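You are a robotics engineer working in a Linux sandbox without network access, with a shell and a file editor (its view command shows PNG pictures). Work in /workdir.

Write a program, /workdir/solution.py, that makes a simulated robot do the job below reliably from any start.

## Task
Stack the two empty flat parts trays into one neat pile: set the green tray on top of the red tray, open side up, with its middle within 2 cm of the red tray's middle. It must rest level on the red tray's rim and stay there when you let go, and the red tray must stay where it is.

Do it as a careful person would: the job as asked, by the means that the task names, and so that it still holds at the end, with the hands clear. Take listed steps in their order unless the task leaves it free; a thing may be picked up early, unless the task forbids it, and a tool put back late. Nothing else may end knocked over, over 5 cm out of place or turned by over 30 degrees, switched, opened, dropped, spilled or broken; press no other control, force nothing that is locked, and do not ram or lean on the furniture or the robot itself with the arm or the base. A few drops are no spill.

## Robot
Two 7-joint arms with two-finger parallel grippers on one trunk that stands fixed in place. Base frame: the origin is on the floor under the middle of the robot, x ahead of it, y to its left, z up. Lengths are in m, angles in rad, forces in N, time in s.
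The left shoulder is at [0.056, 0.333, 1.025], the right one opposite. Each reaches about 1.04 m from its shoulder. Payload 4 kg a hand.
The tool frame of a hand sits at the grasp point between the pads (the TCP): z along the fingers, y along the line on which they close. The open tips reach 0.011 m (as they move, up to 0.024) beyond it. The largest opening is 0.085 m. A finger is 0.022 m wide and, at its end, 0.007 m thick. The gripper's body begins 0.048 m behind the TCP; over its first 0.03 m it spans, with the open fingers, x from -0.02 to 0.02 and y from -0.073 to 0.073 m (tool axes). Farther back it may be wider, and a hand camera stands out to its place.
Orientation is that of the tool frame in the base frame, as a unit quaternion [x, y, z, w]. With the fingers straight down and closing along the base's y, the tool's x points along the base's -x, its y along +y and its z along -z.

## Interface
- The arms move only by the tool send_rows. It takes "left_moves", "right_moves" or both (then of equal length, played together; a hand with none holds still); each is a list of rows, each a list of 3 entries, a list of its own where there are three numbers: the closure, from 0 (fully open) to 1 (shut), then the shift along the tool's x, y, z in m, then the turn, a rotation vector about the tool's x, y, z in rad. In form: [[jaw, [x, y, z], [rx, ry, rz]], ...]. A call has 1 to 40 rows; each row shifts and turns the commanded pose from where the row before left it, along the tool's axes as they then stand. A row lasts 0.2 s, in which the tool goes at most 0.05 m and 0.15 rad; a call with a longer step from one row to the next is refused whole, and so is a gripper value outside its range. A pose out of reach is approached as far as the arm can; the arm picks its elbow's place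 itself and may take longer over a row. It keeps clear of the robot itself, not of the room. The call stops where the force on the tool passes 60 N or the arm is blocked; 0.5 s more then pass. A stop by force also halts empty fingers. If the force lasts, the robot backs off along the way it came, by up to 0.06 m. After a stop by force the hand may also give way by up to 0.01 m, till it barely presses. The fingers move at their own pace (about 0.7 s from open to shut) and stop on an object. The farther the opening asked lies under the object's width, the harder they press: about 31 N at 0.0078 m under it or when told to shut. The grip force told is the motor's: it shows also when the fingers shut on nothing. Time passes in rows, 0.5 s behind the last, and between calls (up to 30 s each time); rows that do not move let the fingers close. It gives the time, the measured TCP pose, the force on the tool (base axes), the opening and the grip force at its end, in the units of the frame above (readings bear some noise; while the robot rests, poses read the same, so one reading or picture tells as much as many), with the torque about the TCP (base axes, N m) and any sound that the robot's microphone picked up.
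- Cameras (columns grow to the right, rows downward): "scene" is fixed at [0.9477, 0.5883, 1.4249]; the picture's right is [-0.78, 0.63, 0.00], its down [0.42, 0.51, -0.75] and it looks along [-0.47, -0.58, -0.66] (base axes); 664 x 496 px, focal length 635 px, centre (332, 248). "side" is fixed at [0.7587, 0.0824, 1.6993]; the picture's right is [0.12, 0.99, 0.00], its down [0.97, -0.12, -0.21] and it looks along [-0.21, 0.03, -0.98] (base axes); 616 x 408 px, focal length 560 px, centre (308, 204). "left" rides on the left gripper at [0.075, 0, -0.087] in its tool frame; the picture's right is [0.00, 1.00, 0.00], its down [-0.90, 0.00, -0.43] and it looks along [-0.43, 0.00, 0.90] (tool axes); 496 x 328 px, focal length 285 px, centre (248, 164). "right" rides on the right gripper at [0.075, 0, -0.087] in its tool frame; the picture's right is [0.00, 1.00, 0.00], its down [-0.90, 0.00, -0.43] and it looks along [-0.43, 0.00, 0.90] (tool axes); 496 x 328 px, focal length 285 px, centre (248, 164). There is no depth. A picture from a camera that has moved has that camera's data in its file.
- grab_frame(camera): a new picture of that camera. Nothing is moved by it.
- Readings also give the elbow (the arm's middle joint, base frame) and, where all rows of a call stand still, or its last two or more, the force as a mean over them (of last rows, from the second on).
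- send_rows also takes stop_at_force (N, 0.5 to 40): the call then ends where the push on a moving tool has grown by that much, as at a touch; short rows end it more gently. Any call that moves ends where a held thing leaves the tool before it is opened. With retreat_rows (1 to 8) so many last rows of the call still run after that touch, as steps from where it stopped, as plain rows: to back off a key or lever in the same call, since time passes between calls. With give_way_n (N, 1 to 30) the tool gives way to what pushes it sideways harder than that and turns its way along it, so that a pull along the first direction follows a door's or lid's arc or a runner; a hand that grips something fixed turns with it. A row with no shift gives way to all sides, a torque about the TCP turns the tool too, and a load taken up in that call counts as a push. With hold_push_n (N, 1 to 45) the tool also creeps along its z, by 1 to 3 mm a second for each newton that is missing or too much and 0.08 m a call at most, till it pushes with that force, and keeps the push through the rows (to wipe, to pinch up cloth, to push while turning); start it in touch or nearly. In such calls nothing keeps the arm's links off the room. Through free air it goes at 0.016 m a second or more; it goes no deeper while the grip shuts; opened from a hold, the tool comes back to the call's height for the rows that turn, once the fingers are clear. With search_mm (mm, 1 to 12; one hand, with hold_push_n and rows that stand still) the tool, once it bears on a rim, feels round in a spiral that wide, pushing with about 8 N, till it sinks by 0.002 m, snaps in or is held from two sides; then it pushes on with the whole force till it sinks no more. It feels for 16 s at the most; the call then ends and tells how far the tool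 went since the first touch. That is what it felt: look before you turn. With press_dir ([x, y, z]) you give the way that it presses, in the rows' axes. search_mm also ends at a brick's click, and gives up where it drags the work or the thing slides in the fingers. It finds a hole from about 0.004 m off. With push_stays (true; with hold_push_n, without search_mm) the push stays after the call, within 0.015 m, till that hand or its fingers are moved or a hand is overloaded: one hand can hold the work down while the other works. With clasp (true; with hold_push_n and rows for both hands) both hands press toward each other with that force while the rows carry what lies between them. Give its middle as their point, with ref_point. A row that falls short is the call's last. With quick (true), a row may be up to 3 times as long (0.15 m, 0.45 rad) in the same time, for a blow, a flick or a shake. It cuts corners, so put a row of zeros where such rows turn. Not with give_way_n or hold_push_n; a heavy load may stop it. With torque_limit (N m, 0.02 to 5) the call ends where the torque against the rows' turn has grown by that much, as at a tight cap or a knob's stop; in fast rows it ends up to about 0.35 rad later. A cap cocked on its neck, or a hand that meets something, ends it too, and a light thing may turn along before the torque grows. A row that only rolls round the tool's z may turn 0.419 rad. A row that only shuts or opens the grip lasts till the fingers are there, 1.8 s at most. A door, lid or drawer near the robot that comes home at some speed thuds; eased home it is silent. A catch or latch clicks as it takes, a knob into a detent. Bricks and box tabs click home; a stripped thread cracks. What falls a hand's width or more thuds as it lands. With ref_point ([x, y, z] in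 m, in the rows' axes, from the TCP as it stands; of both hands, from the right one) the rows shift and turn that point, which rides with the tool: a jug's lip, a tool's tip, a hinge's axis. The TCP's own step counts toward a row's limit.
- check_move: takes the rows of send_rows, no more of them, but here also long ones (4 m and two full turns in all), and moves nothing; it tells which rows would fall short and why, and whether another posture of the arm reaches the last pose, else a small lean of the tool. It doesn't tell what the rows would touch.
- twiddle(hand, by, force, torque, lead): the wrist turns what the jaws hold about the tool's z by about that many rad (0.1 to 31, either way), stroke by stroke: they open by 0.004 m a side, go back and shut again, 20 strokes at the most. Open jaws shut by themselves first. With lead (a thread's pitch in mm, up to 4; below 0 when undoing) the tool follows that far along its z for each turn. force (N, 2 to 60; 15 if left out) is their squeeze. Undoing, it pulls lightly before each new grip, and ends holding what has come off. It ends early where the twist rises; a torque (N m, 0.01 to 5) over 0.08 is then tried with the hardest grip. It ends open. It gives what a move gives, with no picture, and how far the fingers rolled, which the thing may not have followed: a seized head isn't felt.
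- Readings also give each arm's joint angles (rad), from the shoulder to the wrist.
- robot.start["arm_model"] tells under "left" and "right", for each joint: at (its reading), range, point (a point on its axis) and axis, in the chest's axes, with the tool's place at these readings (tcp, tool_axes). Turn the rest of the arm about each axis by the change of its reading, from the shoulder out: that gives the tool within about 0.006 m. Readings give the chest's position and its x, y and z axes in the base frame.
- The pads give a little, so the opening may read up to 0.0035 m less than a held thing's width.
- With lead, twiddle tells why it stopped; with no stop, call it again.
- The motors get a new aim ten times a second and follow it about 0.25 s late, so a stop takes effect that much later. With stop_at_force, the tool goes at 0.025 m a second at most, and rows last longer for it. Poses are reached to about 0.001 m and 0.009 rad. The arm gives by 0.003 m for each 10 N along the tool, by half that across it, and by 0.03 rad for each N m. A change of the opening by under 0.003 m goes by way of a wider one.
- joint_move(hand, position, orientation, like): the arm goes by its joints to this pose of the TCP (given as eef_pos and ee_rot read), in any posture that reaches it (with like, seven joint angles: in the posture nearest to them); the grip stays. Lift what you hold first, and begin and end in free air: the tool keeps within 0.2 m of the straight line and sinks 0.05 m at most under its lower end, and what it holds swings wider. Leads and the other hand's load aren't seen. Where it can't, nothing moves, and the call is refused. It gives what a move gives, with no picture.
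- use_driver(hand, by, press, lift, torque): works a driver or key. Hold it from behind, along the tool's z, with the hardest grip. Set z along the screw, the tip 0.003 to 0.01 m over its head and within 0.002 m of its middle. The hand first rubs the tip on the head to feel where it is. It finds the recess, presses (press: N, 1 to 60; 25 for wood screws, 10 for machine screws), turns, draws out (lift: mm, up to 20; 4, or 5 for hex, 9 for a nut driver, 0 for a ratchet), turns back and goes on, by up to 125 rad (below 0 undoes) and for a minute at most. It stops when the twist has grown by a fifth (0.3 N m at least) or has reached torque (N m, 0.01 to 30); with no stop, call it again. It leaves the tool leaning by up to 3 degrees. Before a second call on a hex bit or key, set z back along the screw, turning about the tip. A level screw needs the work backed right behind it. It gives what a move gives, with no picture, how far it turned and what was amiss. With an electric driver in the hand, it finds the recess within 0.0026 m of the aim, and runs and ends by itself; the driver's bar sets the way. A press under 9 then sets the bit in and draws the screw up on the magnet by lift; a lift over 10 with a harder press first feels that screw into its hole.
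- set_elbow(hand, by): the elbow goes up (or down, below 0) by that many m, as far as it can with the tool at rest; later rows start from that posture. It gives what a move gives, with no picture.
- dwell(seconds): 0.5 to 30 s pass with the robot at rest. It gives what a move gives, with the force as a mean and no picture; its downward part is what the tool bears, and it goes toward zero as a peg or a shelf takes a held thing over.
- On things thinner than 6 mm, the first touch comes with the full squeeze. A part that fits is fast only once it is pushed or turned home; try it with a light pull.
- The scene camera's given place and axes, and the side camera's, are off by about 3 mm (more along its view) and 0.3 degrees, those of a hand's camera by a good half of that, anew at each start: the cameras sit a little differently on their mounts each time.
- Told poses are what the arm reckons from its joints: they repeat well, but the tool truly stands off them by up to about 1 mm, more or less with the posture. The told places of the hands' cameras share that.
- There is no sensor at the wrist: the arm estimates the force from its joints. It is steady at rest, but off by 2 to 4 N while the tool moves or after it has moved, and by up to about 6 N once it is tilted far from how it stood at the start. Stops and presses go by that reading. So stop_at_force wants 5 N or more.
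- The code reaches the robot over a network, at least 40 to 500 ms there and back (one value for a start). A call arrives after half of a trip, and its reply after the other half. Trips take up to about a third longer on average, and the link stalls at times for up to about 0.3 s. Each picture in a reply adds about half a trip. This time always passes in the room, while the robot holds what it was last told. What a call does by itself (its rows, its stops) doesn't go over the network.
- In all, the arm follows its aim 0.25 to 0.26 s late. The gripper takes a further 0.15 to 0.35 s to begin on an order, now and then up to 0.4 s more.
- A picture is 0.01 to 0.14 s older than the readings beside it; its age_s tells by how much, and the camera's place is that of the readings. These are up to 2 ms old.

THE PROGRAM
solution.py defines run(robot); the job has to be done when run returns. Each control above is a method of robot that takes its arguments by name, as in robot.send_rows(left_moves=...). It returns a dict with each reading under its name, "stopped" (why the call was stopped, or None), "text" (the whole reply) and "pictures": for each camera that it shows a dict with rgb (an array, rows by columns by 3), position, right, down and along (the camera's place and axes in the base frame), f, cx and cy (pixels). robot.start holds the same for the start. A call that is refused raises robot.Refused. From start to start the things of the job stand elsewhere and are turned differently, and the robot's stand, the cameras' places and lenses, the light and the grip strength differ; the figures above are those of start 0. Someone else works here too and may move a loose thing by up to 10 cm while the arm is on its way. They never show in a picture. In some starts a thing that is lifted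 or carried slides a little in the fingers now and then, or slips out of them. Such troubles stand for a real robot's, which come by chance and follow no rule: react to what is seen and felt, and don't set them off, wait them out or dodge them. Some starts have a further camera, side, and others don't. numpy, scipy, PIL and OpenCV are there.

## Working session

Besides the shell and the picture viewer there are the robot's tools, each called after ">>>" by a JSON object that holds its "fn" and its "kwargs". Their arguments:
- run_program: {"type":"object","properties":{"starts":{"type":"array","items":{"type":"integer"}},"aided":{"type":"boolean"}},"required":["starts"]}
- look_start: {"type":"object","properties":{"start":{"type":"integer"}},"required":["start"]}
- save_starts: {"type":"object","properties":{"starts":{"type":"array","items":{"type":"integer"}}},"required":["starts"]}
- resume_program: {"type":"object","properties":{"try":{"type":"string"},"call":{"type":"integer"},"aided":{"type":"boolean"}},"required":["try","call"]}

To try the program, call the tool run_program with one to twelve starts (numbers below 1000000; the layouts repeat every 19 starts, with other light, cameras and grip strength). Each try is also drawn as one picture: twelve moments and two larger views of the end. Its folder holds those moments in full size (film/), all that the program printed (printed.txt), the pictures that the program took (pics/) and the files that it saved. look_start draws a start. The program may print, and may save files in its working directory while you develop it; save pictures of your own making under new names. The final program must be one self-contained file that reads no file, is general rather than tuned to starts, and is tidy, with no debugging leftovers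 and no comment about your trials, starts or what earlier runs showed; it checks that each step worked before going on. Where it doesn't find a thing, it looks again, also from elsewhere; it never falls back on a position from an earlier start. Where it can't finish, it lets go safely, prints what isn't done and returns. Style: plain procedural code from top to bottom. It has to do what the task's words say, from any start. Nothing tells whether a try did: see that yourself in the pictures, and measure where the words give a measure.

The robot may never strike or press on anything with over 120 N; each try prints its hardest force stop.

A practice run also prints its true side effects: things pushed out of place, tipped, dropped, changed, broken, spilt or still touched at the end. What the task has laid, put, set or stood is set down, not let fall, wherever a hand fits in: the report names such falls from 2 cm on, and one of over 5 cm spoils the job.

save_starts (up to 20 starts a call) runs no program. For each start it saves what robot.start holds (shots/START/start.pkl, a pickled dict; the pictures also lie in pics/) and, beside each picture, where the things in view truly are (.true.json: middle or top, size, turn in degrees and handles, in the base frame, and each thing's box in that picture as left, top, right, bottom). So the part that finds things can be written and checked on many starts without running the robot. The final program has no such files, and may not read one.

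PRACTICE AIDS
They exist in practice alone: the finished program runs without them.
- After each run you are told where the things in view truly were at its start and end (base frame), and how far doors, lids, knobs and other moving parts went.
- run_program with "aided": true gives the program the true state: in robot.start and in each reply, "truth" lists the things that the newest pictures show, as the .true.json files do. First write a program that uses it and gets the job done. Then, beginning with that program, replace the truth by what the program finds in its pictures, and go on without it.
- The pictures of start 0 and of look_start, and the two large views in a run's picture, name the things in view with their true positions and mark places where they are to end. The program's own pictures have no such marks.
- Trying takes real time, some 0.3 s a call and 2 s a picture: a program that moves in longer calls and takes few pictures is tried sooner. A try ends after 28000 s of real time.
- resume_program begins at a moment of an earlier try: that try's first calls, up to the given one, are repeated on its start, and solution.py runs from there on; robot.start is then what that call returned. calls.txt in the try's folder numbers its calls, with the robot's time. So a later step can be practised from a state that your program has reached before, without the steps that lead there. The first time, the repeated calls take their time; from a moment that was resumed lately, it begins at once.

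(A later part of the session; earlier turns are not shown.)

View /workdir/pics/zoom.png

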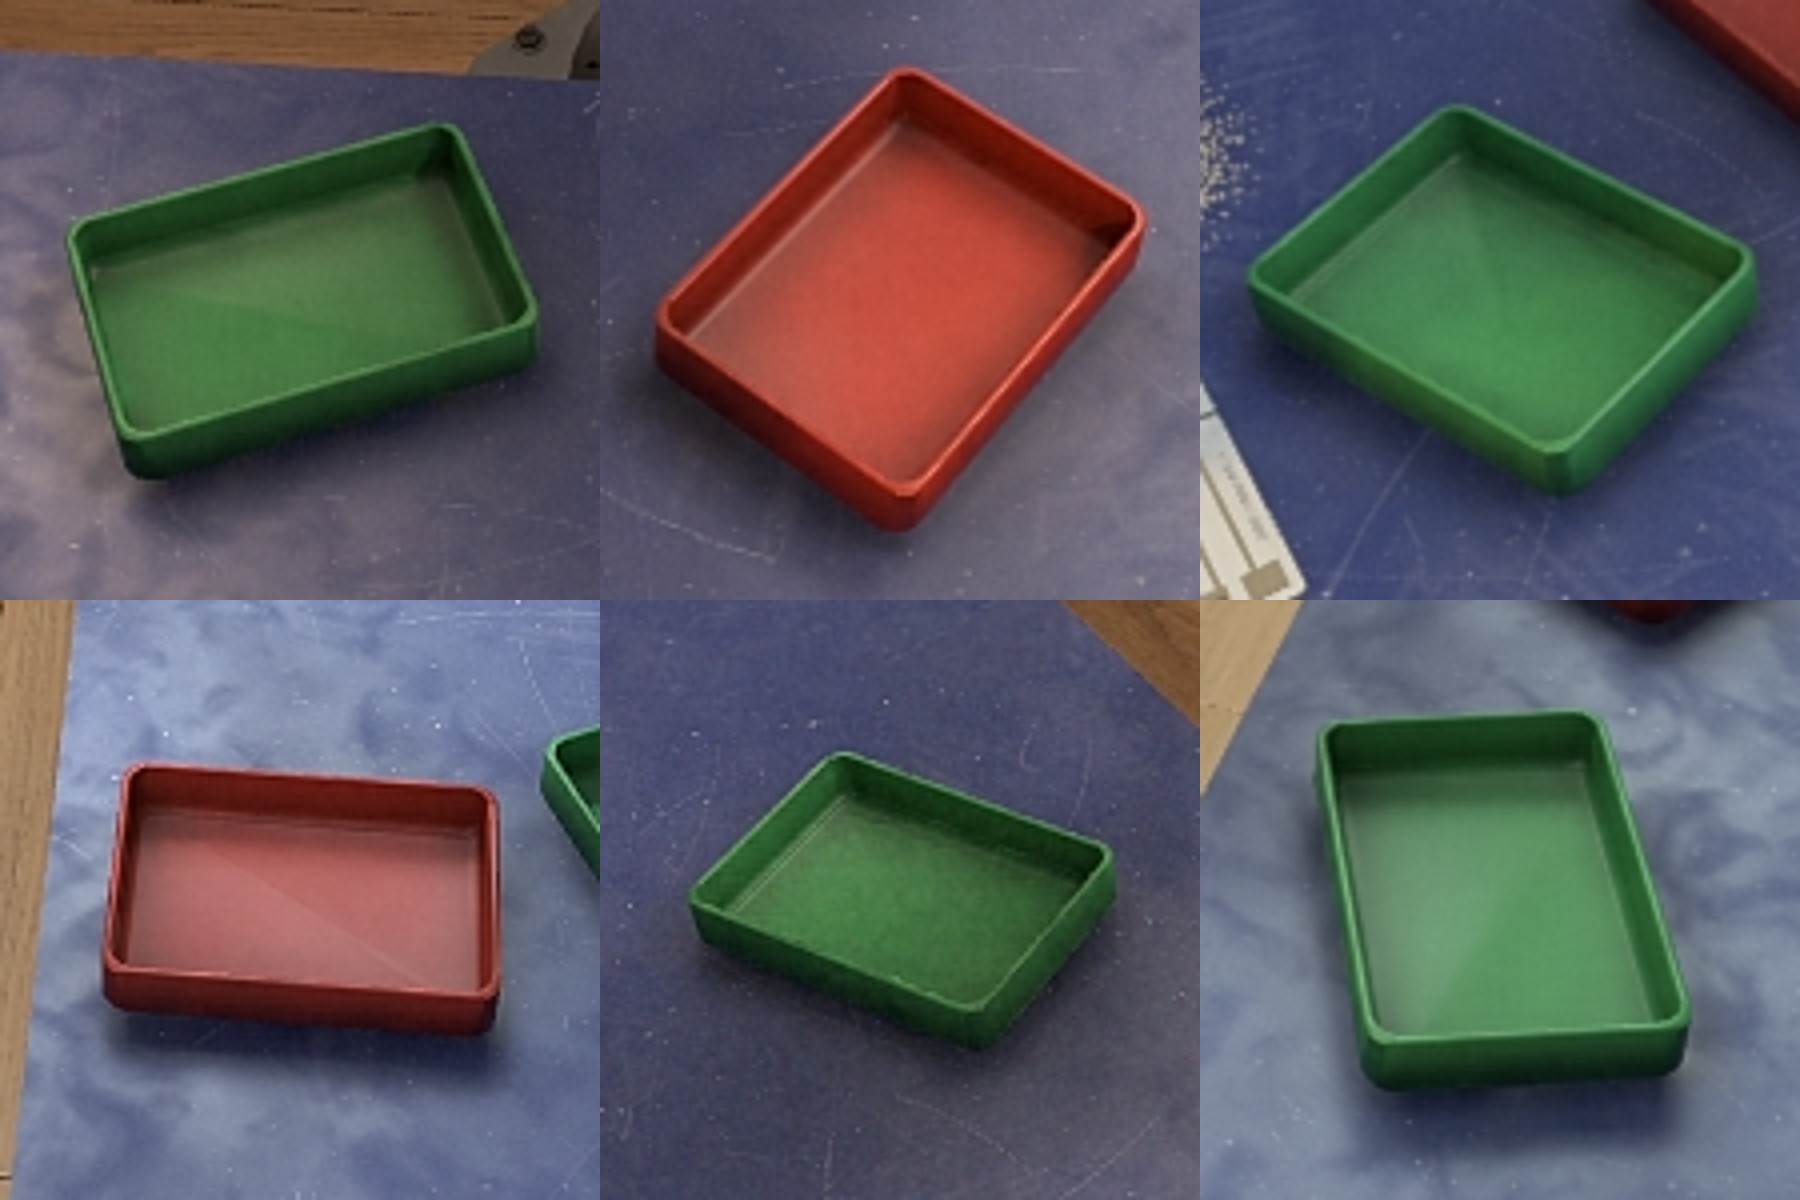

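```bash
mkdir -p /workdir/dev; cd /workdir; cat > dev/reach.py <<'E'
import numpy as np, json, glob, pickle
def truth(i):
    th={}
    for f in glob.glob(f'/workdir/shots/{i}/pics/*.true.json'):
        for t in json.load(open(f))['things']: th[t['name']]=t
    return th
def wrist(c,yaw,k,s,t,z):
    a=yaw+k*np.pi/2
    n=np.array([np.cos(a),np.sin(a),0]); h=(0.0585,0.041)[k%2]
    u=s*np.array([-n[1],n[0],0])
    zt=u*np.sin(t)+np.array([0,0,-np.cos(t)])
    tip=np.array([c[0],c[1],z])+n*h
    return tip-zt*0.333
def best(g,gy,r,ry,tm):
    out=[]
    for hand,sy in(('L',.33),('R',-.33)):
        S=np.array([.06,sy,1.025])
        for k in range(4):
            for s in(1,-1):
                for t in np.radians(np.arange(0,tm+1,5)):
                    d1=np.linalg.norm(wrist(g,gy,k,s,t,.85)-S)
                    for f in(0,np.pi):
                        d2=np.linalg.norm(wrist(r,ry+f,k,s,t,.86)-S)
                        if max(d1,d2)<.715: out.append((round(np.degrees(t)),hand,k,s,round(d1,3),round(d2,3)))
    return sorted(out)[:2]
if __name__=='__main__':
  for i in range(19):
    th=truth(i);g=th['pass tray'];r=th['reject tray']
    print(i,best(g['centre'],np.radians(g['yaw']),r['centre'],np.radians(r['yaw']),60))
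    print('     red only',best(r['centre'],np.radians(r['yaw']),r['centre'],np.radians(r['yaw']),60)[:1],'green only',best(g['centre'],np.radians(g['yaw']),g['centre'],np.radians(g['yaw']),60)[:1])
E
python3 dev/reach.py | sed 's/np.float64//g'
```

```text
0 [(5, 'L', 2, -1, (0.708), (0.632)), (10, 'L', 2, -1, (0.69), (0.636))]
     red only [(0, 'L', 1, -1, (0.678), (0.68))] green only [(5, 'L', 2, -1, (0.708), (0.71))]
1 []
     red only [(10, 'L', 0, 1, (0.705), (0.707))] green only [(35, 'R', 2, -1, (0.696), (0.698))]
2 [(35, 'R', 0, 1, (0.669), (0.711)), (40, 'R', 0, 1, (0.646), (0.7))]
     red only [(25, 'L', 0, 1, (0.709), (0.711))] green only [(20, 'R', 2, -1, (0.707), (0.709))]
3 [(0, 'L', 3, -1, (0.697), (0.694)), (0, 'L', 3, 1, (0.697), (0.694))]
     red only [(0, 'L', 1, -1, (0.692), (0.694))] green only [(0, 'L', 2, -1, (0.672), (0.675))]
4 [(30, 'L', 2, -1, (0.684), (0.711)), (35, 'L', 2, -1, (0.673), (0.689))]
     red only [(30, 'L', 2, -1, (0.709), (0.711))] green only [(0, 'R', 3, -1, (0.697), (0.7))]
5 []
     red only [(0, 'L', 0, -1, (0.694), (0.696))] green only [(25, 'R', 2, -1, (0.706), (0.707))]
6 [(35, 'R', 2, -1, (0.691), (0.631)), (40, 'L', 3, 1, (0.704), (0.607))]
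     red only [(0, 'R', 2, -1, (0.705), (0.707))] green only [(35, 'R', 0, 1, (0.698), (0.699))]
7 [(25, 'L', 3, 1, (0.714), (0.543)), (30, 'L', 3, 1, (0.691), (0.521))]
     red only [(0, 'L', 0, -1, (0.635), (0.637))] green only [(5, 'R', 3, 1, (0.71), (0.712))]
8 [(35, 'L', 3, 1, (0.709), (0.514)), (35, 'R', 2, -1, (0.568), (0.71))]
     red only [(0, 'L', 2, -1, (0.649), (0.651))] green only [(10, 'R', 2, -1, (0.708), (0.71))]
9 [(0, 'R', 0, -1, (0.676), (0.633)), (0, 'R', 0, -1, (0.676), (0.71))]
     red only [(0, 'R', 0, -1, (0.631), (0.633))] green only [(0, 'R', 0, -1, (0.676), (0.632))]
10 [(10, 'R', 2, -1, (0.706), (0.669)), (10, 'R', 2, -1, (0.706), (0.673))]
     red only [(0, 'L', 3, -1, (0.687), (0.689))] green only [(10, 'R', 2, -1, (0.706), (0.708))]
11 [(20, 'R', 2, -1, (0.589), (0.692)), (25, 'R', 2, -1, (0.562), (0.666))]
     red only [(15, 'L', 1, 1, (0.707), (0.709))] green only [(0, 'R', 2, -1, (0.701), (0.703))]
12 [(40, 'R', 3, 1, (0.712), (0.685)), (45, 'R', 3, 1, (0.708), (0.664))]
     red only [(0, 'L', 0, -1, (0.689), (0.692))] green only [(20, 'R', 2, -1, (0.689), (0.691))]
13 [(25, 'R', 0, 1, (0.681), (0.712)), (30, 'R', 0, 1, (0.657), (0.686))]
     red only [(25, 'R', 0, 1, (0.71), (0.712))] green only [(10, 'R', 2, -1, (0.711), (0.713))]
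14 [(40, 'R', 0, 1, (0.6), (0.714)), (45, 'R', 0, 1, (0.579), (0.702))]
     red only [(20, 'L', 0, 1, (0.705), (0.707))] green only [(15, 'R', 2, -1, (0.7), (0.702))]
15 [(45, 'L', 2, -1, (0.712), (0.604)), (50, 'L', 2, -1, (0.699), (0.6))]
     red only [(0, 'L', 2, -1, (0.685), (0.687))] green only [(45, 'L', 2, -1, (0.712), (0.713))]
16 [(25, 'L', 3, 1, (0.7), (0.64)), (25, 'R', 2, -1, (0.589), (0.711))]
     red only [(15, 'L', 0, -1, (0.705), (0.708))] green only [(0, 'R', 3, -1, (0.699), (0.702))]
17 [(35, 'L', 3, 1, (0.708), (0.495)), (40, 'L', 3, 1, (0.686), (0.469))]
     red only [(0, 'L', 1, -1, (0.683), (0.685))] green only [(0, 'R', 2, -1, (0.692), (0.694))]
18 [(35, 'R', 2, -1, (0.709), (0.584)), (40, 'L', 2, -1, (0.71), (0.604))]
     red only [(10, 'R', 1, -1, (0.711), (0.713))] green only [(35, 'R', 2, -1, (0.709), (0.711))]
```

```bash
cd /workdir; cat > solution.py <<'E'
import numpy as np, pickle
from scipy.spatial.transform import Rotation as Rot
L,W,H=0.12,0.085,0.022
def pose(r,h): return np.array(r[h+'_eef_pos']),Rot.from_quat(r[h+'_ee_rot']).as_matrix()
def rows_to(p,R,p2,R2,jaw,step=0.04,turn=0.14):
    rv=Rot.from_matrix(R.T@R2).as_rotvec()
    n=max(1,int(np.ceil(max(np.linalg.norm(p2-p)/step,np.linalg.norm(rv)/turn))))
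    out=[]
    for i in range(n):
        Ri=R@Rot.from_rotvec(rv*i/n).as_matrix()
        out.append([jaw,(Ri.T@(p2-p)/n).tolist(),(rv/n).tolist()])
    return out
def grasp(c,yaw,k,s,t,z):
    a=yaw+k*np.pi/2
    n=np.array([np.cos(a),np.sin(a),0]); h=(0.0585,0.041)[k%2]
    u=s*np.array([-n[1],n[0],0]); up=np.array([0,0,1.])
    zt=u*np.sin(t)-up*np.cos(t); xt=u*np.cos(t)+up*np.sin(t)
    R=np.column_stack([xt,np.cross(zt,xt),zt])
    low=np.array([c[0],c[1],z])+n*h
    tip=low+xt*0.011-u*0.011*np.cos(2*t)*(t<0.78)
    return tip-zt*0.024,R
def run(robot):
    log=[]
    last=[robot.start]
    def call(name,**kw):
        r=getattr(robot,name)(**kw)
        print('>>',name,{k:v for k,v in kw.items() if 'moves' not in k},list(r.get('pictures',{})),list(r.keys()) if len(log)<3 else '')
        print(r['text'] if len(log)<4 or name=='check_move' else {k:v for k,v in r.items() if k.startswith(hand) or k in('stopped','clock')})
        for t in r.get('truth',[]) or []:
            if 'tray' in t['name']: print('    ',t)
        log.append((name,kw,r))
        if name!='check_move' and hand+'_eef_pos' in r: last[0]=r
        return r
    th={t['name']:t for t in robot.start['truth']}
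    g,r=th['pass tray'],th['reject tray']
    best=None
    for hand,sy in(('left',.33),('right',-.33)):
        S=np.array([.06,sy,1.025])
        for k in range(4):
          for s in(1,-1):
            for t in np.radians(np.arange(0,46,5)):
              for f in(0,np.pi):
                a=grasp(g['centre'],np.radians(g['yaw']),k,s,t,.807);b=grasp(r['centre'],np.radians(r['yaw'])+f,k,s,t,.829)
                d=max(np.linalg.norm(p+[0,0,.05]-R[:,2]*.3095-S) for p,R in(a,b))
                c=abs(t-.35)+.1*np.linalg.norm(Rot.from_matrix(a[1].T@b[1]).as_rotvec())+.1*(k%2==0)+.3*(a[1][0,0]<0)
                if d<.715 and(best is None or c<best[0]):best=(c,hand,k,s,t,f,a,b)
    c,hand,k,s,t,f,(pg,Rg),(pr,Rr)=best
    print(best)
    other='left' if hand=='right' else 'right'
    def go(p,R,jaw,h=None,step=.04,**kw):
        h=h or hand
        rows=rows_to(*pose(last[0],h),p,R,jaw,step)
        r=call('send_rows',**{h+'_moves':rows},**kw)
        print('   err',np.round(pose(r,h)[0]-p,4),np.round(Rot.from_matrix(R.T@pose(r,h)[1]).as_rotvec(),4))
        return r
    p,R=pose(last[0],other)
    go(np.array([.4,.5 if other=='left' else -.5,1.1]),R,0,other)
    p,R=pose(last[0],hand)
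    hp=pg-Rg[:,2]*.12
    call('check_move',**{hand+'_moves':rows_to(p,R,hp,Rg,0,9,9)+rows_to(hp,Rg,pg,Rg,0,9,9)+rows_to(pg,Rg,pr,Rr,0,9,9)+rows_to(pr,Rr,pr+[.3,0,0],Rr,0,9,9)})
    call('joint_move',hand=hand,position=hp.tolist(),orientation=Rot.from_matrix(Rg).as_quat().tolist())
    call('grab_frame',camera=hand)
    go(pg+[0,0,.04],Rg,.6)
    go(pg,Rg,.6,step=.01)
    call('send_rows',**{hand+'_moves':[[1,[0,0,0],[0,0,0]]]})
    go(pg+[0,0,.045],Rg,1,step=.015)
    y=Rr[:,1]*np.sign(Rr[:,1]@(pr-r['centre']))
    go(pr+[0,0,.023]-y*(.095 if k%2 else .13),Rr,1,step=.025)
    go(pr+[0,0,.012],Rr,1,step=.025)
    go(pr-[0,0,.006],Rr,1,step=.002,stop_at_force=6)
    call('dwell',seconds=.5)
    call('send_rows',**{hand+'_moves':[[.7,[0,0,0],[0,0,0]]]})
    go(pr+[0,0,.04],Rr,.7,step=.01)
    go(pr-Rr[:,2]*.12,Rr,0)
    pickle.dump(log,open('log.pkl','wb'))
E
```

```text
(no output)
```

>>> {"fn": "run_program", "kwargs": {"starts": [2,9], "aided": true}}

```text
start 2: the program ran to its end; ended at 29 s after 15 calls; force stops 0; side effects: none; picture: runs/002_start2/film.png
truly, at the start (base frame, m): pass tray middle [0.87, -0.212, 0.811], turned -65.0 degrees; reject tray middle [0.838, -0.002, 0.811], turned -124.0 degrees
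truly, at the end (base frame, m): pass tray middle [0.839, -0.002, 0.833], turned -124.0 degrees; reject tray middle [0.838, -0.002, 0.811], turned -124.0 degrees; arm card middle [0.982, 0.025, 0.801], turned -88.0 degrees; micro plug middle [0.928, 0.156, 0.802], turned -93.0 degrees; zip bag middle [0.958, 0.168, 0.803], its own corners [[0.912, 0.2, 0.804], [0.908, 0.142, 0.805], [1.002, 0.136, 0.802], [1.006, 0.194, 0.805]], 100% lying open; charging lead middle [0.957, 0.17, 0.801]; USB plug middle [0.968, 0.174, 0.803], turned -124.0 degrees; white clockwise motor pod middle [1.028, 0.152, 0.816], turned -63.0 degrees; throttle dial middle [1.05, -0.17, 0.852], turned to 0.0 degrees (shut 0.0, open 120.0); propeller middle [1.036, 0.173, 0.821], turned to 0.0 degrees (shut 0.0, open 360.0); drone canopy middle [1.068, 0.111, 0.809], turned -90.0 degrees; arm card middle [0.947, 0.284, 0.804], turned 177.0 degrees; thrust stand middle [1.08, -0.13, 0.846], turned -90.0 degrees; flight cell middle [0.968, -0.296, 0.804], turned -7.0 degrees; thrust stand switch middle [1.116, -0.082, 0.841], turned to 0.0 degrees (shut 0.0, open 24.0); black anticlockwise motor pod middle [1.039, 0.216, 0.821], turned 87.0 degrees
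truly, parts that move: charger mode slider slides from 0 (shut) to 32 (open) mm: 0 at the start, 0 to 0 on the way, 0 at the end; throttle dial turns from 0 (shut) to 120 (open) degrees: 0 at the start, 0 to 0 on the way, 0 at the end; top drawer unit drawer slides from 0 (shut) to 355 (open) mm: 0 at the start, 0 to 0 on the way, 0 at the end; thrust stand switch turns from 0 (shut) to 24 (open) degrees: 0 at the start, 0 to 0 on the way, 0 at the end; charger start key slides from 0 (shut) to 2 (open) mm: -0 at the start, -0 to -0 on the way, -0 at the end; propeller turns from 0 (shut) to 360 (open) degrees: 0 at the start, 0 to 0 on the way, 0 at the end; propeller turns from 0 (shut) to 360 (open) degrees: 0 at the start, 0 to 0 on the way, 0 at the end; propeller turns from 0 (shut) to 360 (open) degrees: 0 at the start, 0 to 0 on the way, 0 at the end
, 0.811], 'size': [0.12, 0.085, 0.022], 'yaw': -124.0, 'tilt': 0, 'foot_top_z': [0.8, 0.822]}
>> send_rows {} [] 
{'stopped': None, 'clock': 25.6, 'right_eef_pos': [0.7981, -0.0459, 0.854], 'right_ee_rot': [0.898, -0.276, 0.328, 0.101], 'right_wrist_force': [1.5, 0.8, -1.1], 'right_mean force': [1.42, -0.39, -0.74], 'right_ft_torque': [-0.26, 0.0, -0.22], 'right_width': 0.026, 'right_finger_force': 0.1, 'right_joint angles': [0.874, 1.349, 1.189, 0.658, -0.55, 1.1, -1.023], 'right_elbow': [0.331, -0.02, 1.1118], "right joints allow a turn about the tool's z of": [2.094, -4.363]}
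     {'name': 'pass tray', 'centre': [0.839, -0.002, 0.833], 'size': [0.12, 0.085, 0.022], 'yaw': -124.0, 'tilt': 0, 'foot_top_z': [0.822, 0.844]}
     {'name': 'reject tray', 'centre': [0.838, -0.002, 0.811], 'size': [0.12, 0.085, 0.022], 'yaw': -124.0, 'tilt': 0, 'foot_top_z': [0.8, 0.822]}
>> send_rows {} [] 
{'stopped': None, 'clock': 27.2, 'right_eef_pos': [0.7982, -0.0458, 0.8945], 'right_ee_rot': [0.899, -0.277, 0.325, 0.098], 'right_wrist_force': [0.6, -0.1, -1.1], 'right_ft_torque': [-0.21, -0.15, -0.18], 'right_width': 0.026, 'right_finger_force': 0.1, 'right_joint angles': [0.853, 1.295, 1.183, 0.611, -0.532, 1.168, -1.005], 'right_elbow': [0.3339, -0.03, 1.1339], "right joints allow a turn about the tool's z of": [2.094, -4.363]}
     {'name': 'pass tray', 'centre': [0.839, -0.002, 0.833], 'size': [0.12, 0.085, 0.022], 'yaw': -124.0, 'tilt': 0, 'foot_top_z': [0.822, 0.844]}
     {'name': 'reject tray', 'centre': [0.838, -0.002, 0.811], 'size': [0.12, 0.085, 0.022], 'yaw': -124.0, 'tilt': 0, 'foot_top_z': [0.8, 0.822]}
   err [ 0.0003 -0.0003  0.    ] [ 0.001  -0.0055  0.0048]
>> send_rows {} [] 
{'stopped': None, 'clock': 28.8, 'right_eef_pos': [0.7335, -0.0025, 0.9459], 'right_ee_rot': [0.9, -0.271, 0.327, 0.099], 'right_wrist_force': [0.3, 0.1, -0.8], 'right_ft_torque': [-0.16, -0.12, -0.06], 'right_width': 0.0852, 'right_finger_force': 0.0, 'right_joint angles': [1.025, 1.192, 1.206, 0.75, -0.475, 1.208, -1.014], 'right_elbow': [0.2719, 0.0008, 1.1751], "right joints allow a turn about the tool's z of": [2.094, -4.363]}
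     {'name': 'pass tray', 'centre': [0.839, -0.002, 0.833], 'size': [0.12, 0.085, 0.022], 'yaw': -124.0, 'tilt': 0, 'foot_top_z': [0.822, 0.844]}
     {'name': 'reject tray', 'centre': [0.838, -0.002, 0.811], 'size': [0.12, 0.085, 0.022], 'yaw': -124.0, 'tilt': 0, 'foot_top_z': [0.8, 0.822]}
   err [-0.0005 -0.0001 -0.0005] [ 0.0045 -0.0008 -0.0068]

start 9: the program ran to its end; ended at 36 s after 15 calls; force stops 0; side effects: none; picture: runs/002_start9/film.png
truly, at the start (base frame, m): pass tray middle [0.691, -0.325, 0.811], turned -65.0 degrees; reject tray middle [0.676, -0.127, 0.811], turned 151.0 degrees; duster middle [0.72, -0.539, 0.804], its own corners [[0.626, -0.464, 0.801], [0.636, -0.634, 0.801], [0.816, -0.62, 0.801], [0.803, -0.457, 0.801]], 95% lying open
truly, at the end (base frame, m): pass tray middle [0.676, -0.127, 0.833], turned -29.0 degrees; reject tray middle [0.676, -0.127, 0.811], turned 151.0 degrees; arm card middle [0.932, 0.025, 0.801], turned -88.0 degrees; zip bag middle [0.908, 0.168, 0.803], its own corners [[0.862, 0.2, 0.804], [0.858, 0.142, 0.805], [0.952, 0.136, 0.802], [0.956, 0.194, 0.805]], 100% lying open; charging lead middle [0.907, 0.17, 0.801]; flight cell middle [0.918, -0.296, 0.804], turned -7.0 degrees; USB plug middle [0.918, 0.174, 0.803], turned -124.0 degrees; flight cell middle [0.91, -0.352, 0.804], turned 6.0 degrees
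truly, parts that move: top drawer unit drawer slides from 0 (shut) to 355 (open) mm: 0 at the start, 0 to 0 on the way, 0 at the end; second drawer unit drawer slides from 0 (shut) to 355 (open) mm: 0 at the start, 0 to 0 on the way, 0 at the end
6, -0.127, 0.811], 'size': [0.12, 0.085, 0.022], 'yaw': 151.0, 'tilt': 0, 'foot_top_z': [0.8, 0.822]}
>> send_rows {} [] 
{'stopped': None, 'clock': 32.4, 'right_eef_pos': [0.6901, -0.0884, 0.855], 'right_ee_rot': [0.954, -0.246, 0.168, 0.044], 'right_wrist_force': [1.4, -1.6, 1.5], 'right_mean force': [1.31, -1.34, 1.65], 'right_ft_torque': [0.47, 0.16, 0.03], 'right_width': 0.0259, 'right_finger_force': 0.0, 'right_joint angles': [0.735, 0.939, 0.524, 1.138, -0.166, 0.929, -0.869], 'right_elbow': [0.3171, -0.105, 1.27], "right joints allow a turn about the tool's z of": [2.618, -4.538]}
     {'name': 'pass tray', 'centre': [0.676, -0.127, 0.833], 'size': [0.12, 0.085, 0.022], 'yaw': -29.0, 'tilt': 0, 'foot_top_z': [0.822, 0.844]}
     {'name': 'reject tray', 'centre': [0.676, -0.127, 0.811], 'size': [0.12, 0.085, 0.022], 'yaw': 151.0, 'tilt': 0, 'foot_top_z': [0.8, 0.822]}
>> send_rows {} [] 
{'stopped': None, 'clock': 34.1, 'right_eef_pos': [0.6908, -0.0886, 0.8957], 'right_ee_rot': [0.954, -0.246, 0.168, 0.044], 'right_wrist_force': [2.6, 0.7, -1.1], 'right_ft_torque': [0.01, 0.2, -0.17], 'right_width': 0.0259, 'right_finger_force': 0.0, 'right_joint angles': [0.731, 0.895, 0.531, 1.089, -0.15, 1.018, -0.862], 'right_elbow': [0.3099, -0.114, 1.2849], "right joints allow a turn about the tool's z of": [2.618, -4.538]}
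     {'name': 'pass tray', 'centre': [0.676, -0.127, 0.833], 'size': [0.12, 0.085, 0.022], 'yaw': -29.0, 'tilt': 0, 'foot_top_z': [0.822, 0.844]}
     {'name': 'reject tray', 'centre': [0.676, -0.127, 0.811], 'size': [0.12, 0.085, 0.022], 'yaw': 151.0, 'tilt': 0, 'foot_top_z': [0.8, 0.822]}
   err [ 0.0004 -0.0005  0.0004] [-0.0008 -0.0001 -0.0016]
>> send_rows {} [] 
{'stopped': None, 'clock': 35.9, 'right_eef_pos': [0.6549, -0.0674, 0.968], 'right_ee_rot': [0.953, -0.248, 0.167, 0.043], 'right_wrist_force': [1.4, -0.5, 0.4], 'right_ft_torque': [0.16, 0.11, 0.12], 'right_width': 0.0851, 'right_finger_force': 0.0, 'right_joint angles': [0.806, 0.785, 0.555, 1.068, -0.112, 1.157, -0.909], 'right_elbow': [0.272, -0.1178, 1.3201], "right joints allow a turn about the tool's z of": [2.443, -4.363]}
     {'name': 'pass tray', 'centre': [0.676, -0.127, 0.833], 'size': [0.12, 0.085, 0.022], 'yaw': -29.0, 'tilt': 0, 'foot_top_z': [0.822, 0.844]}
     {'name': 'reject tray', 'centre': [0.676, -0.127, 0.811], 'size': [0.12, 0.085, 0.022], 'yaw': 151.0, 'tilt': 0, 'foot_top_z': [0.8, 0.822]}
   err [ 0.0004  0.0008 -0.0001] [-0.0002 -0.0023  0.003 ]
```

```bash
cd /workdir; ls runs/002_start2 runs/002_start2/*/; cat runs/002_start2/calls.txt | cut -c1-200; grep -v reject runs/002_start2/printed.txt | cut -c1-520 | head -130
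```

```text
runs/002_start2:
calls.txt
film
film.png
log.pkl
pics
printed.txt
solution.py

runs/002_start2/film/:
00_0s.png
01_0s.png
02_8s.png
03_8s.png
04_14s.png
05_14s.png
06_20s.png
07_20s.png
08_26s.png
09_26s.png
10_29s.png
11_29s.png

runs/002_start2/pics/:
000_left.json
000_left.png
000_right.json
000_right.png
000_scene.json
000_scene.png
000_side.json
000_side.png
005_right.json
005_right.png
1 3.7 s send_rows
2 3.7 s check_move
3 8.3 s joint_move
4 8.4 s grab_frame
5 10.1 s send_rows
6 11.6 s send_rows
7 13.0 s send_rows
8 14.3 s send_rows
9 17.5 s send_rows
10 19.8 s send_rows
11 22.7 s send_rows
12 23.7 s dwell
13 25.6 s send_rows
14 27.2 s send_rows
15 28.8 s send_rows
(np.float64(0.5511061266653973), 'right', 0, 1, np.float64(0.6981317007977318), 0, (array([ 0.88664747, -0.26878476,  0.83245573]), array([[ 0.69427204,  0.42261826,  0.58256342],
       [ 0.32374437, -0.90630779,  0.27165378],
       [ 0.64278761,  0.        , -0.76604444]])), (array([ 0.79790004, -0.04551599,  0.85445573]), array([[ 6.35079626e-01, -5.59192903e-01,  5.32895080e-01],
       [-4.28366616e-01, -8.29037573e-01, -3.59442270e-01],
       [ 6.42787610e-01,  2.77555756e-17, -7.66044443e-01]])))
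>> send_rows {} [] ['stopped', 'text', 'clock', 'left_eef_pos', 'left_ee_rot', 'left_wrist_force', 'left_ft_torque', 'left_width', 'left_finger_force', 'left_joint angles', 'left_elbow', 'right_eef_pos', 'right_ee_rot', 'right_wrist_force', 'right_ft_torque', 'right_width', 'right_finger_force', 'right_joint angles', 'right_elbow', "left joints allow a turn about the tool's z of", 'chest position', 'chest axes', 'truth', 'pictures']
clock: 3.7
left_eef_pos: [0.4008, 0.4997, 1.0995]
left_ee_rot: [0.0, 1.0, 0.0, 0.0]
left_wrist_force: [-0.2, -0.9, -0.3]
left_ft_torque: [-0.03, 0.04, -0.07]
left_width: 0.0852
left_finger_force: 0.1
left_joint angles: [-1.375, 0.52, -1.494, 1.482, 0.518, 1.611, 3.058]
left_elbow: [0.088, 0.5321, 1.393]
right_eef_pos: [0.492, -0.2318, 1.0452]
right_ee_rot: [0.0, 1.0, 0.0, 0.001]
right_wrist_force: [-0.2, -0.5, -0.9]
right_ft_torque: [0.15, -0.06, 0.06]
right_width: 0.0852
right_finger_force: 0.1
right_joint angles: [-0.457, 0.564, -1.155, 1.438, 0.515, 1.468, 2.452]
right_elbow: [0.2531, -0.4349, 1.3839]
left joints allow a turn about the tool's z of: [0.524, -6.283]
chest position: [-0.0001, -0.0001, 1.0248]
chest axes: [[1.0, 0.0, 0.0], [0.0, 1.0, 0.0], [0.0, 0.0, 1.0]]
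     {'name': 'pass tray', 'centre': [0.87, -0.212, 0.811], 'size': [0.12, 0.085, 0.022], 'yaw': -65.0, 'tilt': 0, 'foot_top_z': [0.8, 0.822]}
   err [ 0.0008 -0.0003 -0.0005] [0. 0. 0.]
>> check_move {} [] ['stopped', 'text', 'right hand would fall short', 'truth', 'pictures']
right hand would fall short: row 4 (row 4: joint 4 at its end (1 is at the shoulder); short by 0.254 m and 0.0 rad; no clear posture reaches the last pose from here)
     {'name': 'pass tray', 'centre': [0.87, -0.212, 0.811], 'size': [0.12, 0.085, 0.022], 'yaw': -65.0, 'tilt': 0, 'foot_top_z': [0.8, 0.822]}
>> joint_move {'hand': 'right', 'position': [0.8167398632301075, -0.3013832179094893, 0.9243810635156848], 'orientation': [0.917418153593348, 0.20338670806338607, 0.3339129002834377, -0.07402670778046234]} [] ['stopped', 'text', 'clock', 'left_eef_pos', 'left_ee_rot', 'left_wrist_force', 'left_ft_torque', 'left_width', 'left_finger_force', 'left_joint angles', 'left_elbow', 'right_eef_pos', 'right_ee_rot', 'right_wrist_force', 'right_ft_torque', 'right_width', 'right_finger_force', 'right_joint angles', 'right_elbo
clock: 8.3
left_eef_pos: [0.4007, 0.4997, 1.0994]
left_ee_rot: [0.0, 1.0, 0.0, 0.0]
left_wrist_force: [0.0, -1.1, -0.5]
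left_ft_torque: [-0.03, 0.02, 0.03]
left_width: 0.0852
left_finger_force: 0.1
left_joint angles: [-1.377, 0.52, -1.494, 1.482, 0.518, 1.611, 3.058]
left_elbow: [0.088, 0.5321, 1.393]
right_eef_pos: [0.8163, -0.3016, 0.9239]
right_ee_rot: [0.918, 0.202, 0.333, -0.074]
right_wrist_force: [0.2, 0.5, 0.2]
right_ft_torque: [-0.12, 0.04, -0.14]
right_width: 0.0852
right_finger_force: 0.0
right_joint angles: [-0.042, 0.808, 0.108, 1.276, -0.812, 0.578, 1.112]
right_elbow: [0.364, -0.3479, 1.3151]
chest position: [-0.0001, -0.0001, 1.0248]
chest axes: [[1.0, 0.0, 0.0], [0.0, 1.0, 0.0], [0.0, 0.0, 1.0]]
     {'name': 'pass tray', 'centre': [0.87, -0.212, 0.811], 'size': [0.12, 0.085, 0.022], 'yaw': -65.0, 'tilt': 0, 'foot_top_z': [0.8, 0.822]}
>> grab_frame {'camera': 'right'} ['right'] 
taken
     {'name': 'pass tray', 'centre': [0.87, -0.212, 0.811], 'size': [0.12, 0.085, 0.022], 'yaw': -65.0, 'tilt': 0, 'foot_top_z': [0.8, 0.822]}
>> send_rows {} [] 
{'stopped': None, 'clock': 10.1, 'right_eef_pos': [0.887, -0.2688, 0.873], 'right_ee_rot': [0.917, 0.204, 0.335, -0.072], 'right_wrist_force': [0.6, 0.2, -0.1], 'right_ft_torque': [0.01, 0.05, -0.11], 'right_width': 0.0344, 'right_finger_force': 0.2, 'right_joint angles': [0.028, 1.03, 0.161, 0.979, -0.775, 0.614, 0.976], 'right_elbow': [0.421, -0.325, 1.241], "right joints allow a turn about the tool's z of": [4.189, -2.967]}
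     {'name': 'pass tray', 'centre': [0.87, -0.212, 0.811], 'size': [0.12, 0.085, 0.022], 'yaw': -65.0, 'tilt': 0, 'foot_top_z': [0.8, 0.822]}
   err [ 0.0004 -0.      0.0005] [-0.0037  0.0014 -0.0028]
>> send_rows {} [] 
{'stopped': None, 'clock': 11.6, 'right_eef_pos': [0.8872, -0.2686, 0.8321], 'right_ee_rot': [0.917, 0.203, 0.334, -0.077], 'right_wrist_force': [-0.4, 0.5, 1.3], 'right_ft_torque': [-0.11, 0.11, -0.12], 'right_width': 0.0344, 'right_finger_force': 0.0, 'right_joint angles': [0.005, 1.084, 0.108, 0.993, -0.796, 0.55, 1.031], 'right_elbow': [0.432, -0.333, 1.2211], "right joints allow a turn about the tool's z of": [4.189, -2.967]}
     {'name': 'pass tray', 'centre': [0.87, -0.212, 0.811], 'size': [0.12, 0.085, 0.022], 'yaw': -65.0, 'tilt': 0, 'foot_top_z': [0.8, 0.822]}
   err [ 0.0006  0.0002 -0.0004] [0.0052 0.0017 0.0025]
>> send_rows {} [] 
{'stopped': None, 'clock': 13.0, 'right_eef_pos': [0.8871, -0.2686, 0.832], 'right_ee_rot': [0.917, 0.203, 0.334, -0.076], 'right_wrist_force': [0.1, 0.8, 0.7], 'right_mean force': [-0.1, 0.76, 0.84], 'right_ft_torque': [-0.18, 0.06, -0.11], 'right_width': 0.0028, 'right_finger_force': 26.6, 'right_joint angles': [0.005, 1.084, 0.108, 0.995, -0.796, 0.55, 1.033], 'right_elbow': [0.432, -0.333, 1.2211], "right joints allow a turn about the tool's z of": [4.189, -2.967]}
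     {'name': 'pass tray', 'centre': [0.87, -0.212, 0.811], 'size': [0.12, 0.085, 0.022], 'yaw': -65.0, 'tilt': 0, 'foot_top_z': [0.8, 0.822]}
>> send_rows {} [] 
{'stopped': None, 'clock': 14.3, 'right_eef_pos': [0.886, -0.2686, 0.8777], 'right_ee_rot': [0.918, 0.203, 0.334, -0.076], 'right_wrist_force': [0.2, 0.0, -1.3], 'right_ft_torque': [0.11, -0.11, -0.08], 'right_width': 0.0028, 'right_finger_force': 26.1, 'right_joint angles': [0.023, 1.025, 0.152, 0.97, -0.757, 0.628, 0.958], 'right_elbow': [0.42, -0.3278, 1.2431], "right joints allow a turn about the tool's z of": [4.189, -2.967]}
     {'name': 'pass tray', 'centre': [0.869, -0.212, 0.857], 'size': [0.12, 0.085, 0.022], 'yaw': -65.0, 'tilt': 0, 'foot_top_z': [0.846, 0.868]}
   err [-0.0006  0.0002  0.0002] [0.0032 0.0006 0.0022]
>> send_rows {} [] 
{'stopped': None, 'clock': 17.5, 'right_eef_pos': [0.8727, -0.018, 0.8758], 'right_ee_rot': [0.925, -0.158, 0.34, 0.059], 'right_wrist_force': [0.8, -1.0, -0.9], 'right_ft_torque': [0.07, -0.05, -0.09], 'right_width': 0.0028, 'right_finger_force': 26.4, 'right_joint angles': [0.569, 1.429, 1.143, 0.038, -0.586, 1.25, -0.93], 'right_elbow': [0.4158, -0.113, 1.078], 'right hand out of reach, approached as far as the arm can': 'row 11 (row 11: joint 4 at its end (1 is at the shoulder); short by 0.01 m and 0.035 rad)',
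     {'name': 'pass tray', 'centre': [0.9, 0.034, 0.854], 'size': [0.12, 0.085, 0.022], 'yaw': -110.0, 'tilt': 0, 'foot_top_z': [0.843, 0.866]}
   err [ 0.0021 -0.0803 -0.0017] [ 0.1629  0.0068 -0.1955]
>> send_rows {} [] 
{'stopped': None, 'clock': 19.8, 'right_eef_pos': [0.7981, -0.0453, 0.8658], 'right_ee_rot': [0.898, -0.276, 0.327, 0.099], 'right_wrist_force': [0.5, 1.6, -1.9], 'right_ft_torque': [-0.36, -0.18, -0.27], 'right_width': 0.0028, 'right_finger_force': 27.0, 'right_joint angles': [0.871, 1.333, 1.194, 0.648, -0.553, 1.119, -1.016], 'right_elbow': [0.3321, -0.022, 1.1181], "right joints allow a turn about the tool's z of": [2.094, -4.363]}
     {'name': 'pass tray', 'centre': [0.838, -0.002, 0.845], 'size': [0.12, 0.085, 0.022], 'yaw': -124.0, 'tilt': 0, 'foot_top_z': [0.833, 0.856]}
   err [ 0.0002  0.0002 -0.0007] [ 0.0008 -0.0005  0.0033]
>> send_rows {'stop_at_force': 6} [] 
{'stopped': "stopped in row 9 (right hand): the force on the tool changed by as much as was asked; the commanded pose now lies on the row's line, as far along as the tool got", 'clock': 22.7, 'right_eef_pos': [0.7987, -0.0452, 0.8542], 'right_ee_rot': [0.898, -0.276, 0.328, 0.101], 'right_wrist_force': [1.2, -0.5, 0.3], 'right_ft_torque': [-0.12, -0.02, -0.03], 'right_width': 0.0028, 'right_finger_force': 26.6, 'right_joint angles': [0.871, 1.351, 1.19, 0.648, -0.55, 1.107, -1.026], 'right_elbow': [0.333, -0.0211, 
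     {'name': 'pass tray', 'centre': [0.838, -0.002, 0.833], 'size': [0.12, 0.085, 0.022], 'yaw': -124.0, 'tilt': 0, 'foot_top_z': [0.822, 0.844]}
   err [0.0008 0.0003 0.0057] [-0.0022  0.0024  0.0021]
>> dwell {'seconds': 0.5} [] 
{'stopped': None, 'clock': 23.7, 'right_eef_pos': [0.7988, -0.0452, 0.8542], 'right_ee_rot': [0.898, -0.276, 0.328, 0.101], 'right_wrist_force': [1.1, -0.6, -0.1], 'right_mean force': [1.09, -0.45, 0.11], 'right_ft_torque': [-0.12, -0.02, -0.06], 'right_width': 0.0028, 'right_finger_force': 26.3, 'right_joint angles': [0.871, 1.351, 1.19, 0.648, -0.55, 1.107, -1.026], 'right_elbow': [0.333, -0.0211, 1.1111]}
     {'name': 'pass tray', 'centre': [0.839, -0.002, 0.833], 'size': [0.12, 0.085, 0.022], 'yaw': -124.0, 'tilt': 0, 'foot_top_z': [0.822, 0.844]}
>> send_rows {} [] 
{'stopped': None, 'clock': 25.6, 'right_eef_pos': [0.7981, -0.0459, 0.854], 'right_ee_rot': [0.898, -0.276, 0.328, 0.101], 'right_wrist_force': [1.5, 0.8, -1.1], 'right_mean force': [1.42, -0.39, -0.74], 'right_ft_torque': [-0.26, 0.0, -0.22], 'right_width': 0.026, 'right_finger_force': 0.1, 'right_joint angles': [0.874, 1.349, 1.189, 0.658, -0.55, 1.1, -1.023], 'right_elbow': [0.331, -0.02, 1.1118], "right joints allow a turn about the tool's z of": [2.094, -4.363]}
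     {'name': 'pass tray', 'centre': [0.839, -0.002, 0.833], 'size': [0.12, 0.085, 0.022], 'yaw': -124.0, 'tilt': 0, 'foot_top_z': [0.822, 0.844]}
>> send_rows {} [] 
{'stopped': None, 'clock': 27.2, 'right_eef_pos': [0.7982, -0.0458, 0.8945], 'right_ee_rot': [0.899, -0.277, 0.325, 0.098], 'right_wrist_force': [0.6, -0.1, -1.1], 'right_ft_torque': [-0.21, -0.15, -0.18], 'right_width': 0.026, 'right_finger_force': 0.1, 'right_joint angles': [0.853, 1.295, 1.183, 0.611, -0.532, 1.168, -1.005], 'right_elbow': [0.3339, -0.03, 1.1339], "right joints allow a turn about the tool's z of": [2.094, -4.363]}
     {'name': 'pass tray', 'centre': [0.839, -0.002, 0.833], 'size': [0.12, 0.085, 0.022], 'yaw': -124.0, 'tilt': 0, 'foot_top_z': [0.822, 0.844]}
   err [ 0.0003 -0.0003  0.    ] [ 0.001  -0.0055  0.0048]
>> send_rows {} [] 
{'stopped': None, 'clock': 28.8, 'right_eef_pos': [0.7335, -0.0025, 0.9459], 'right_ee_rot': [0.9, -0.271, 0.327, 0.099], 'right_wrist_force': [0.3, 0.1, -0.8], 'right_ft_torque': [-0.16, -0.12, -0.06], 'right_width': 0.0852, 'right_finger_force': 0.0, 'right_joint angles': [1.025, 1.192, 1.206, 0.75, -0.475, 1.208, -1.014], 'right_elbow': [0.2719, 0.0008, 1.1751], "right joints allow a turn about the tool's z of": [2.094, -4.363]}
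     {'name': 'pass tray', 'centre': [0.839, -0.002, 0.833], 'size': [0.12, 0.085, 0.022], 'yaw': -124.0, 'tilt': 0, 'foot_top_z': [0.822, 0.844]}
   err [-0.0005 -0.0001 -0.0005] [ 0.0045 -0.0008 -0.0068]
```

View /workdir/runs/002_start2/film.png

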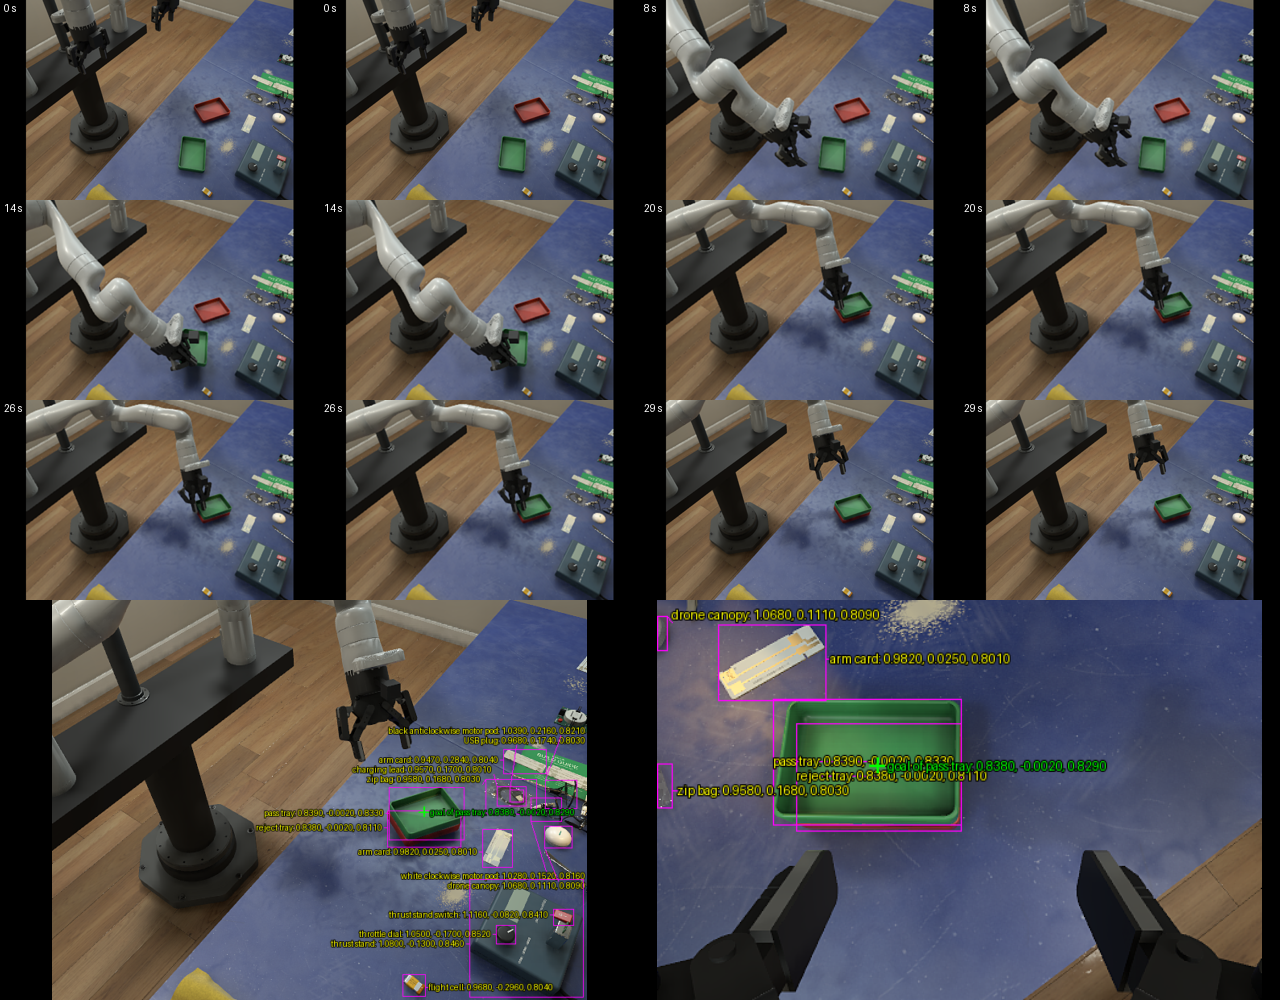

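```bash
cd /workdir; cat > solution.py <<'E'
import numpy as np, pickle
from scipy.spatial.transform import Rotation as Rot
L,W,H=0.12,0.085,0.022
UP=np.array([0,0,1.])
SH={'left':np.array([.06,.33,1.025]),'right':np.array([.06,-.33,1.025])}
def pose(r,h): return np.array(r[h+'_eef_pos']),Rot.from_quat(r[h+'_ee_rot']).as_matrix()
def rows_to(p,R,p2,R2,jaw,step=0.04,turn=0.12):
    rv=Rot.from_matrix(R.T@R2).as_rotvec()
    n=max(1,int(np.ceil(max(np.linalg.norm(p2-p)/step,np.linalg.norm(rv)/turn))))
    out=[]
    for i in range(n):
        Ri=R@Rot.from_rotvec(rv*i/n).as_matrix()
        out.append([jaw,(Ri.T@(p2-p)/n).tolist(),(rv/n).tolist()])
    return out
def grasp(c,yaw,k,s,t,z):
    a=yaw+k*np.pi/2
    n=np.array([np.cos(a),np.sin(a),0]); h=(0.0585,0.041)[k%2]
    u=s*np.array([-n[1],n[0],0])
    zt=u*np.sin(t)-UP*np.cos(t); xt=u*np.cos(t)+UP*np.sin(t)
    R=np.column_stack([xt,np.cross(zt,xt),zt])
    low=np.array([c[0],c[1],z])+n*h
    tip=low+xt*0.011-u*0.011*np.cos(2*t)*(t<0.78)
    return tip-zt*0.024,R,n,u
def run(robot):
    log=[]
    last=[robot.start]
    def call(name,**kw):
        r=getattr(robot,name)(**kw)
        if name=='grab_frame': return r
        print('>>',name,r.get('clock'),r['stopped'],[v for k,v in r.items() if 'reach' in k or 'short' in k],r.get(hand+'_width'),r.get(hand+'_finger_force'),r.get(hand+'_wrist_force'),r.get(hand+'_joint angles'),[(t['centre'],t['yaw'],t['tilt']) for t in r.get('truth',[]) if 'tray' in t['name']])
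        if name!='check_move' and hand+'_eef_pos' in r: last[0]=r
        return r
    th={t['name']:t for t in robot.start['truth']}
    def snap(tag):
        pics={}
        for c in [hand,'scene']+(['side'] if 'side' in robot.start['pictures'] else []):
            r=call('grab_frame',camera=c); pics.update(r['pictures'])
            th.update({t['name']:t for t in r['truth']})
        log.append(dict(tag=tag,hand=hand,pics=pics,state={k:v for k,v in last[0].items() if k not in('pictures','truth')},green=th['pass tray'],red=th['reject tray']))
        pickle.dump(log,open('log.pkl','wb'))
        print('SNAP',tag,[(t['centre'],t['yaw'],t['tilt']) for t in (th['pass tray'],th['reject tray'])])
    g,r=th['pass tray'],th['reject tray']
    best=None
    def rel(p,R,u,S):
        w=p-R[:,2]*.3095-S
        return np.angle(complex(u[0],u[1])/complex(w[0],w[1]))
    for hand,S in SH.items():
        for k in range(4):
          for s in(1,-1):
            for t in np.radians(np.arange(0,51,5)):
              for f in(0,np.pi):
                a=grasp(g['centre'],np.radians(g['yaw']),k,s,t,.807);b=grasp(r['centre'],np.radians(r['yaw'])+f,k,s,t,.829)
                ps=[(a[0]+UP*.045,a[1]),(a[0]-a[1][:,2]*.12,a[1]),(b[0]+UP*.02-b[2]*.05-b[3]*.05*np.sin(t),b[1]),(b[0]+UP*.04,b[1])]
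                d=max(np.linalg.norm(p-R[:,2]*.3095-S) for p,R in ps)
                h1,h2=rel(a[0],a[1],a[3],S),rel(b[0],b[1],b[3],S)
                c=t+.1*abs(h1-h2)+.2*(k%2==0)
                if d<.72 and max(abs(h1),abs(h2))<1.9 and abs(h1-h2)<2.4 and(best is None or c<best[0]):best=(c,hand,k,s,t,f)
    if best is None: return
    c,hand,k,s,t,f=best
    print(best)
    other='left' if hand=='right' else 'right'
    def go(p,R,jaw,h=None,step=.04,**kw):
        h=h or hand
        rows=rows_to(*pose(last[0],h),p,R,jaw,step)
        return call('send_rows',**{h+'_moves':rows},**kw)
    p,R=pose(last[0],other)
    w=p-SH[other];az=np.arctan2(w[1],w[0]);Q=Rot.from_rotvec(UP*((.6 if other=='left' else -.6)-az)).as_matrix()
    go(SH[other]+Q@w,Q@R,0,other)
    def G(): g=th['pass tray']; return grasp(g['centre'],np.radians(g['yaw']),k,s,t,.807)
    def D(): r=th['reject tray']; return grasp(r['centre'],np.radians(r['yaw'])+f,k,s,t,.829)
    pg,Rg,n,u=G()
    S=SH[hand];w=pg-Rg[:,2]*.3095-S;az=np.arctan2(w[1],w[0])
    rp=S+.55*np.array([np.cos(az),np.sin(az),0])+Rg[:,2]*.3095;rp[2]=1.0
    sg=robot.start['arm_model'][hand]['axis'][0][2]
    call('joint_move',hand=hand,position=rp.tolist(),orientation=Rot.from_matrix(Rg).as_quat().tolist(),like=[float(sg*az),.55,0,1.3,0,float(1.3-t),0])
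    print('rel heading',rel(pg,Rg,u,S))
    go(pg-Rg[:,2]*.12,Rg,0)
    snap('hover')
    pg,Rg,n,u=G()
    go(pg+[0,0,.035],Rg,.6)
    snap('near')
    pg2,Rg,n,u=G()
    if np.linalg.norm(pg2-pg)>.003: pg=pg2;go(pg+[0,0,.035],Rg,.6)
    go(pg,Rg,.6,step=.01,stop_at_force=8)
    call('send_rows',**{hand+'_moves':[[1,[0,0,0],[0,0,0]]]})
    go(pg+[0,0,.042],Rg,1,step=.015)
    snap('lifted')
    pr,Rr,n,u=D()
    go(pr+UP*.02-n*.05-u*.05*np.sin(t),Rr,1,step=.025)
    snap('beside')
    pr,Rr,n,u=D()
    go(pr+[0,0,.012],Rr,1,step=.02)
    snap('over')
    go(pr-[0,0,.006],Rr,1,step=.002,stop_at_force=6)
    call('send_rows',**{hand+'_moves':[[.7,[0,0,0],[0,0,0]]]})
    go(pr+[0,0,.035],Rr,.7,step=.01)
    go(pr-Rr[:,2]*.12,Rr,0)
    snap('end')
E
```

```text
(no output)
```

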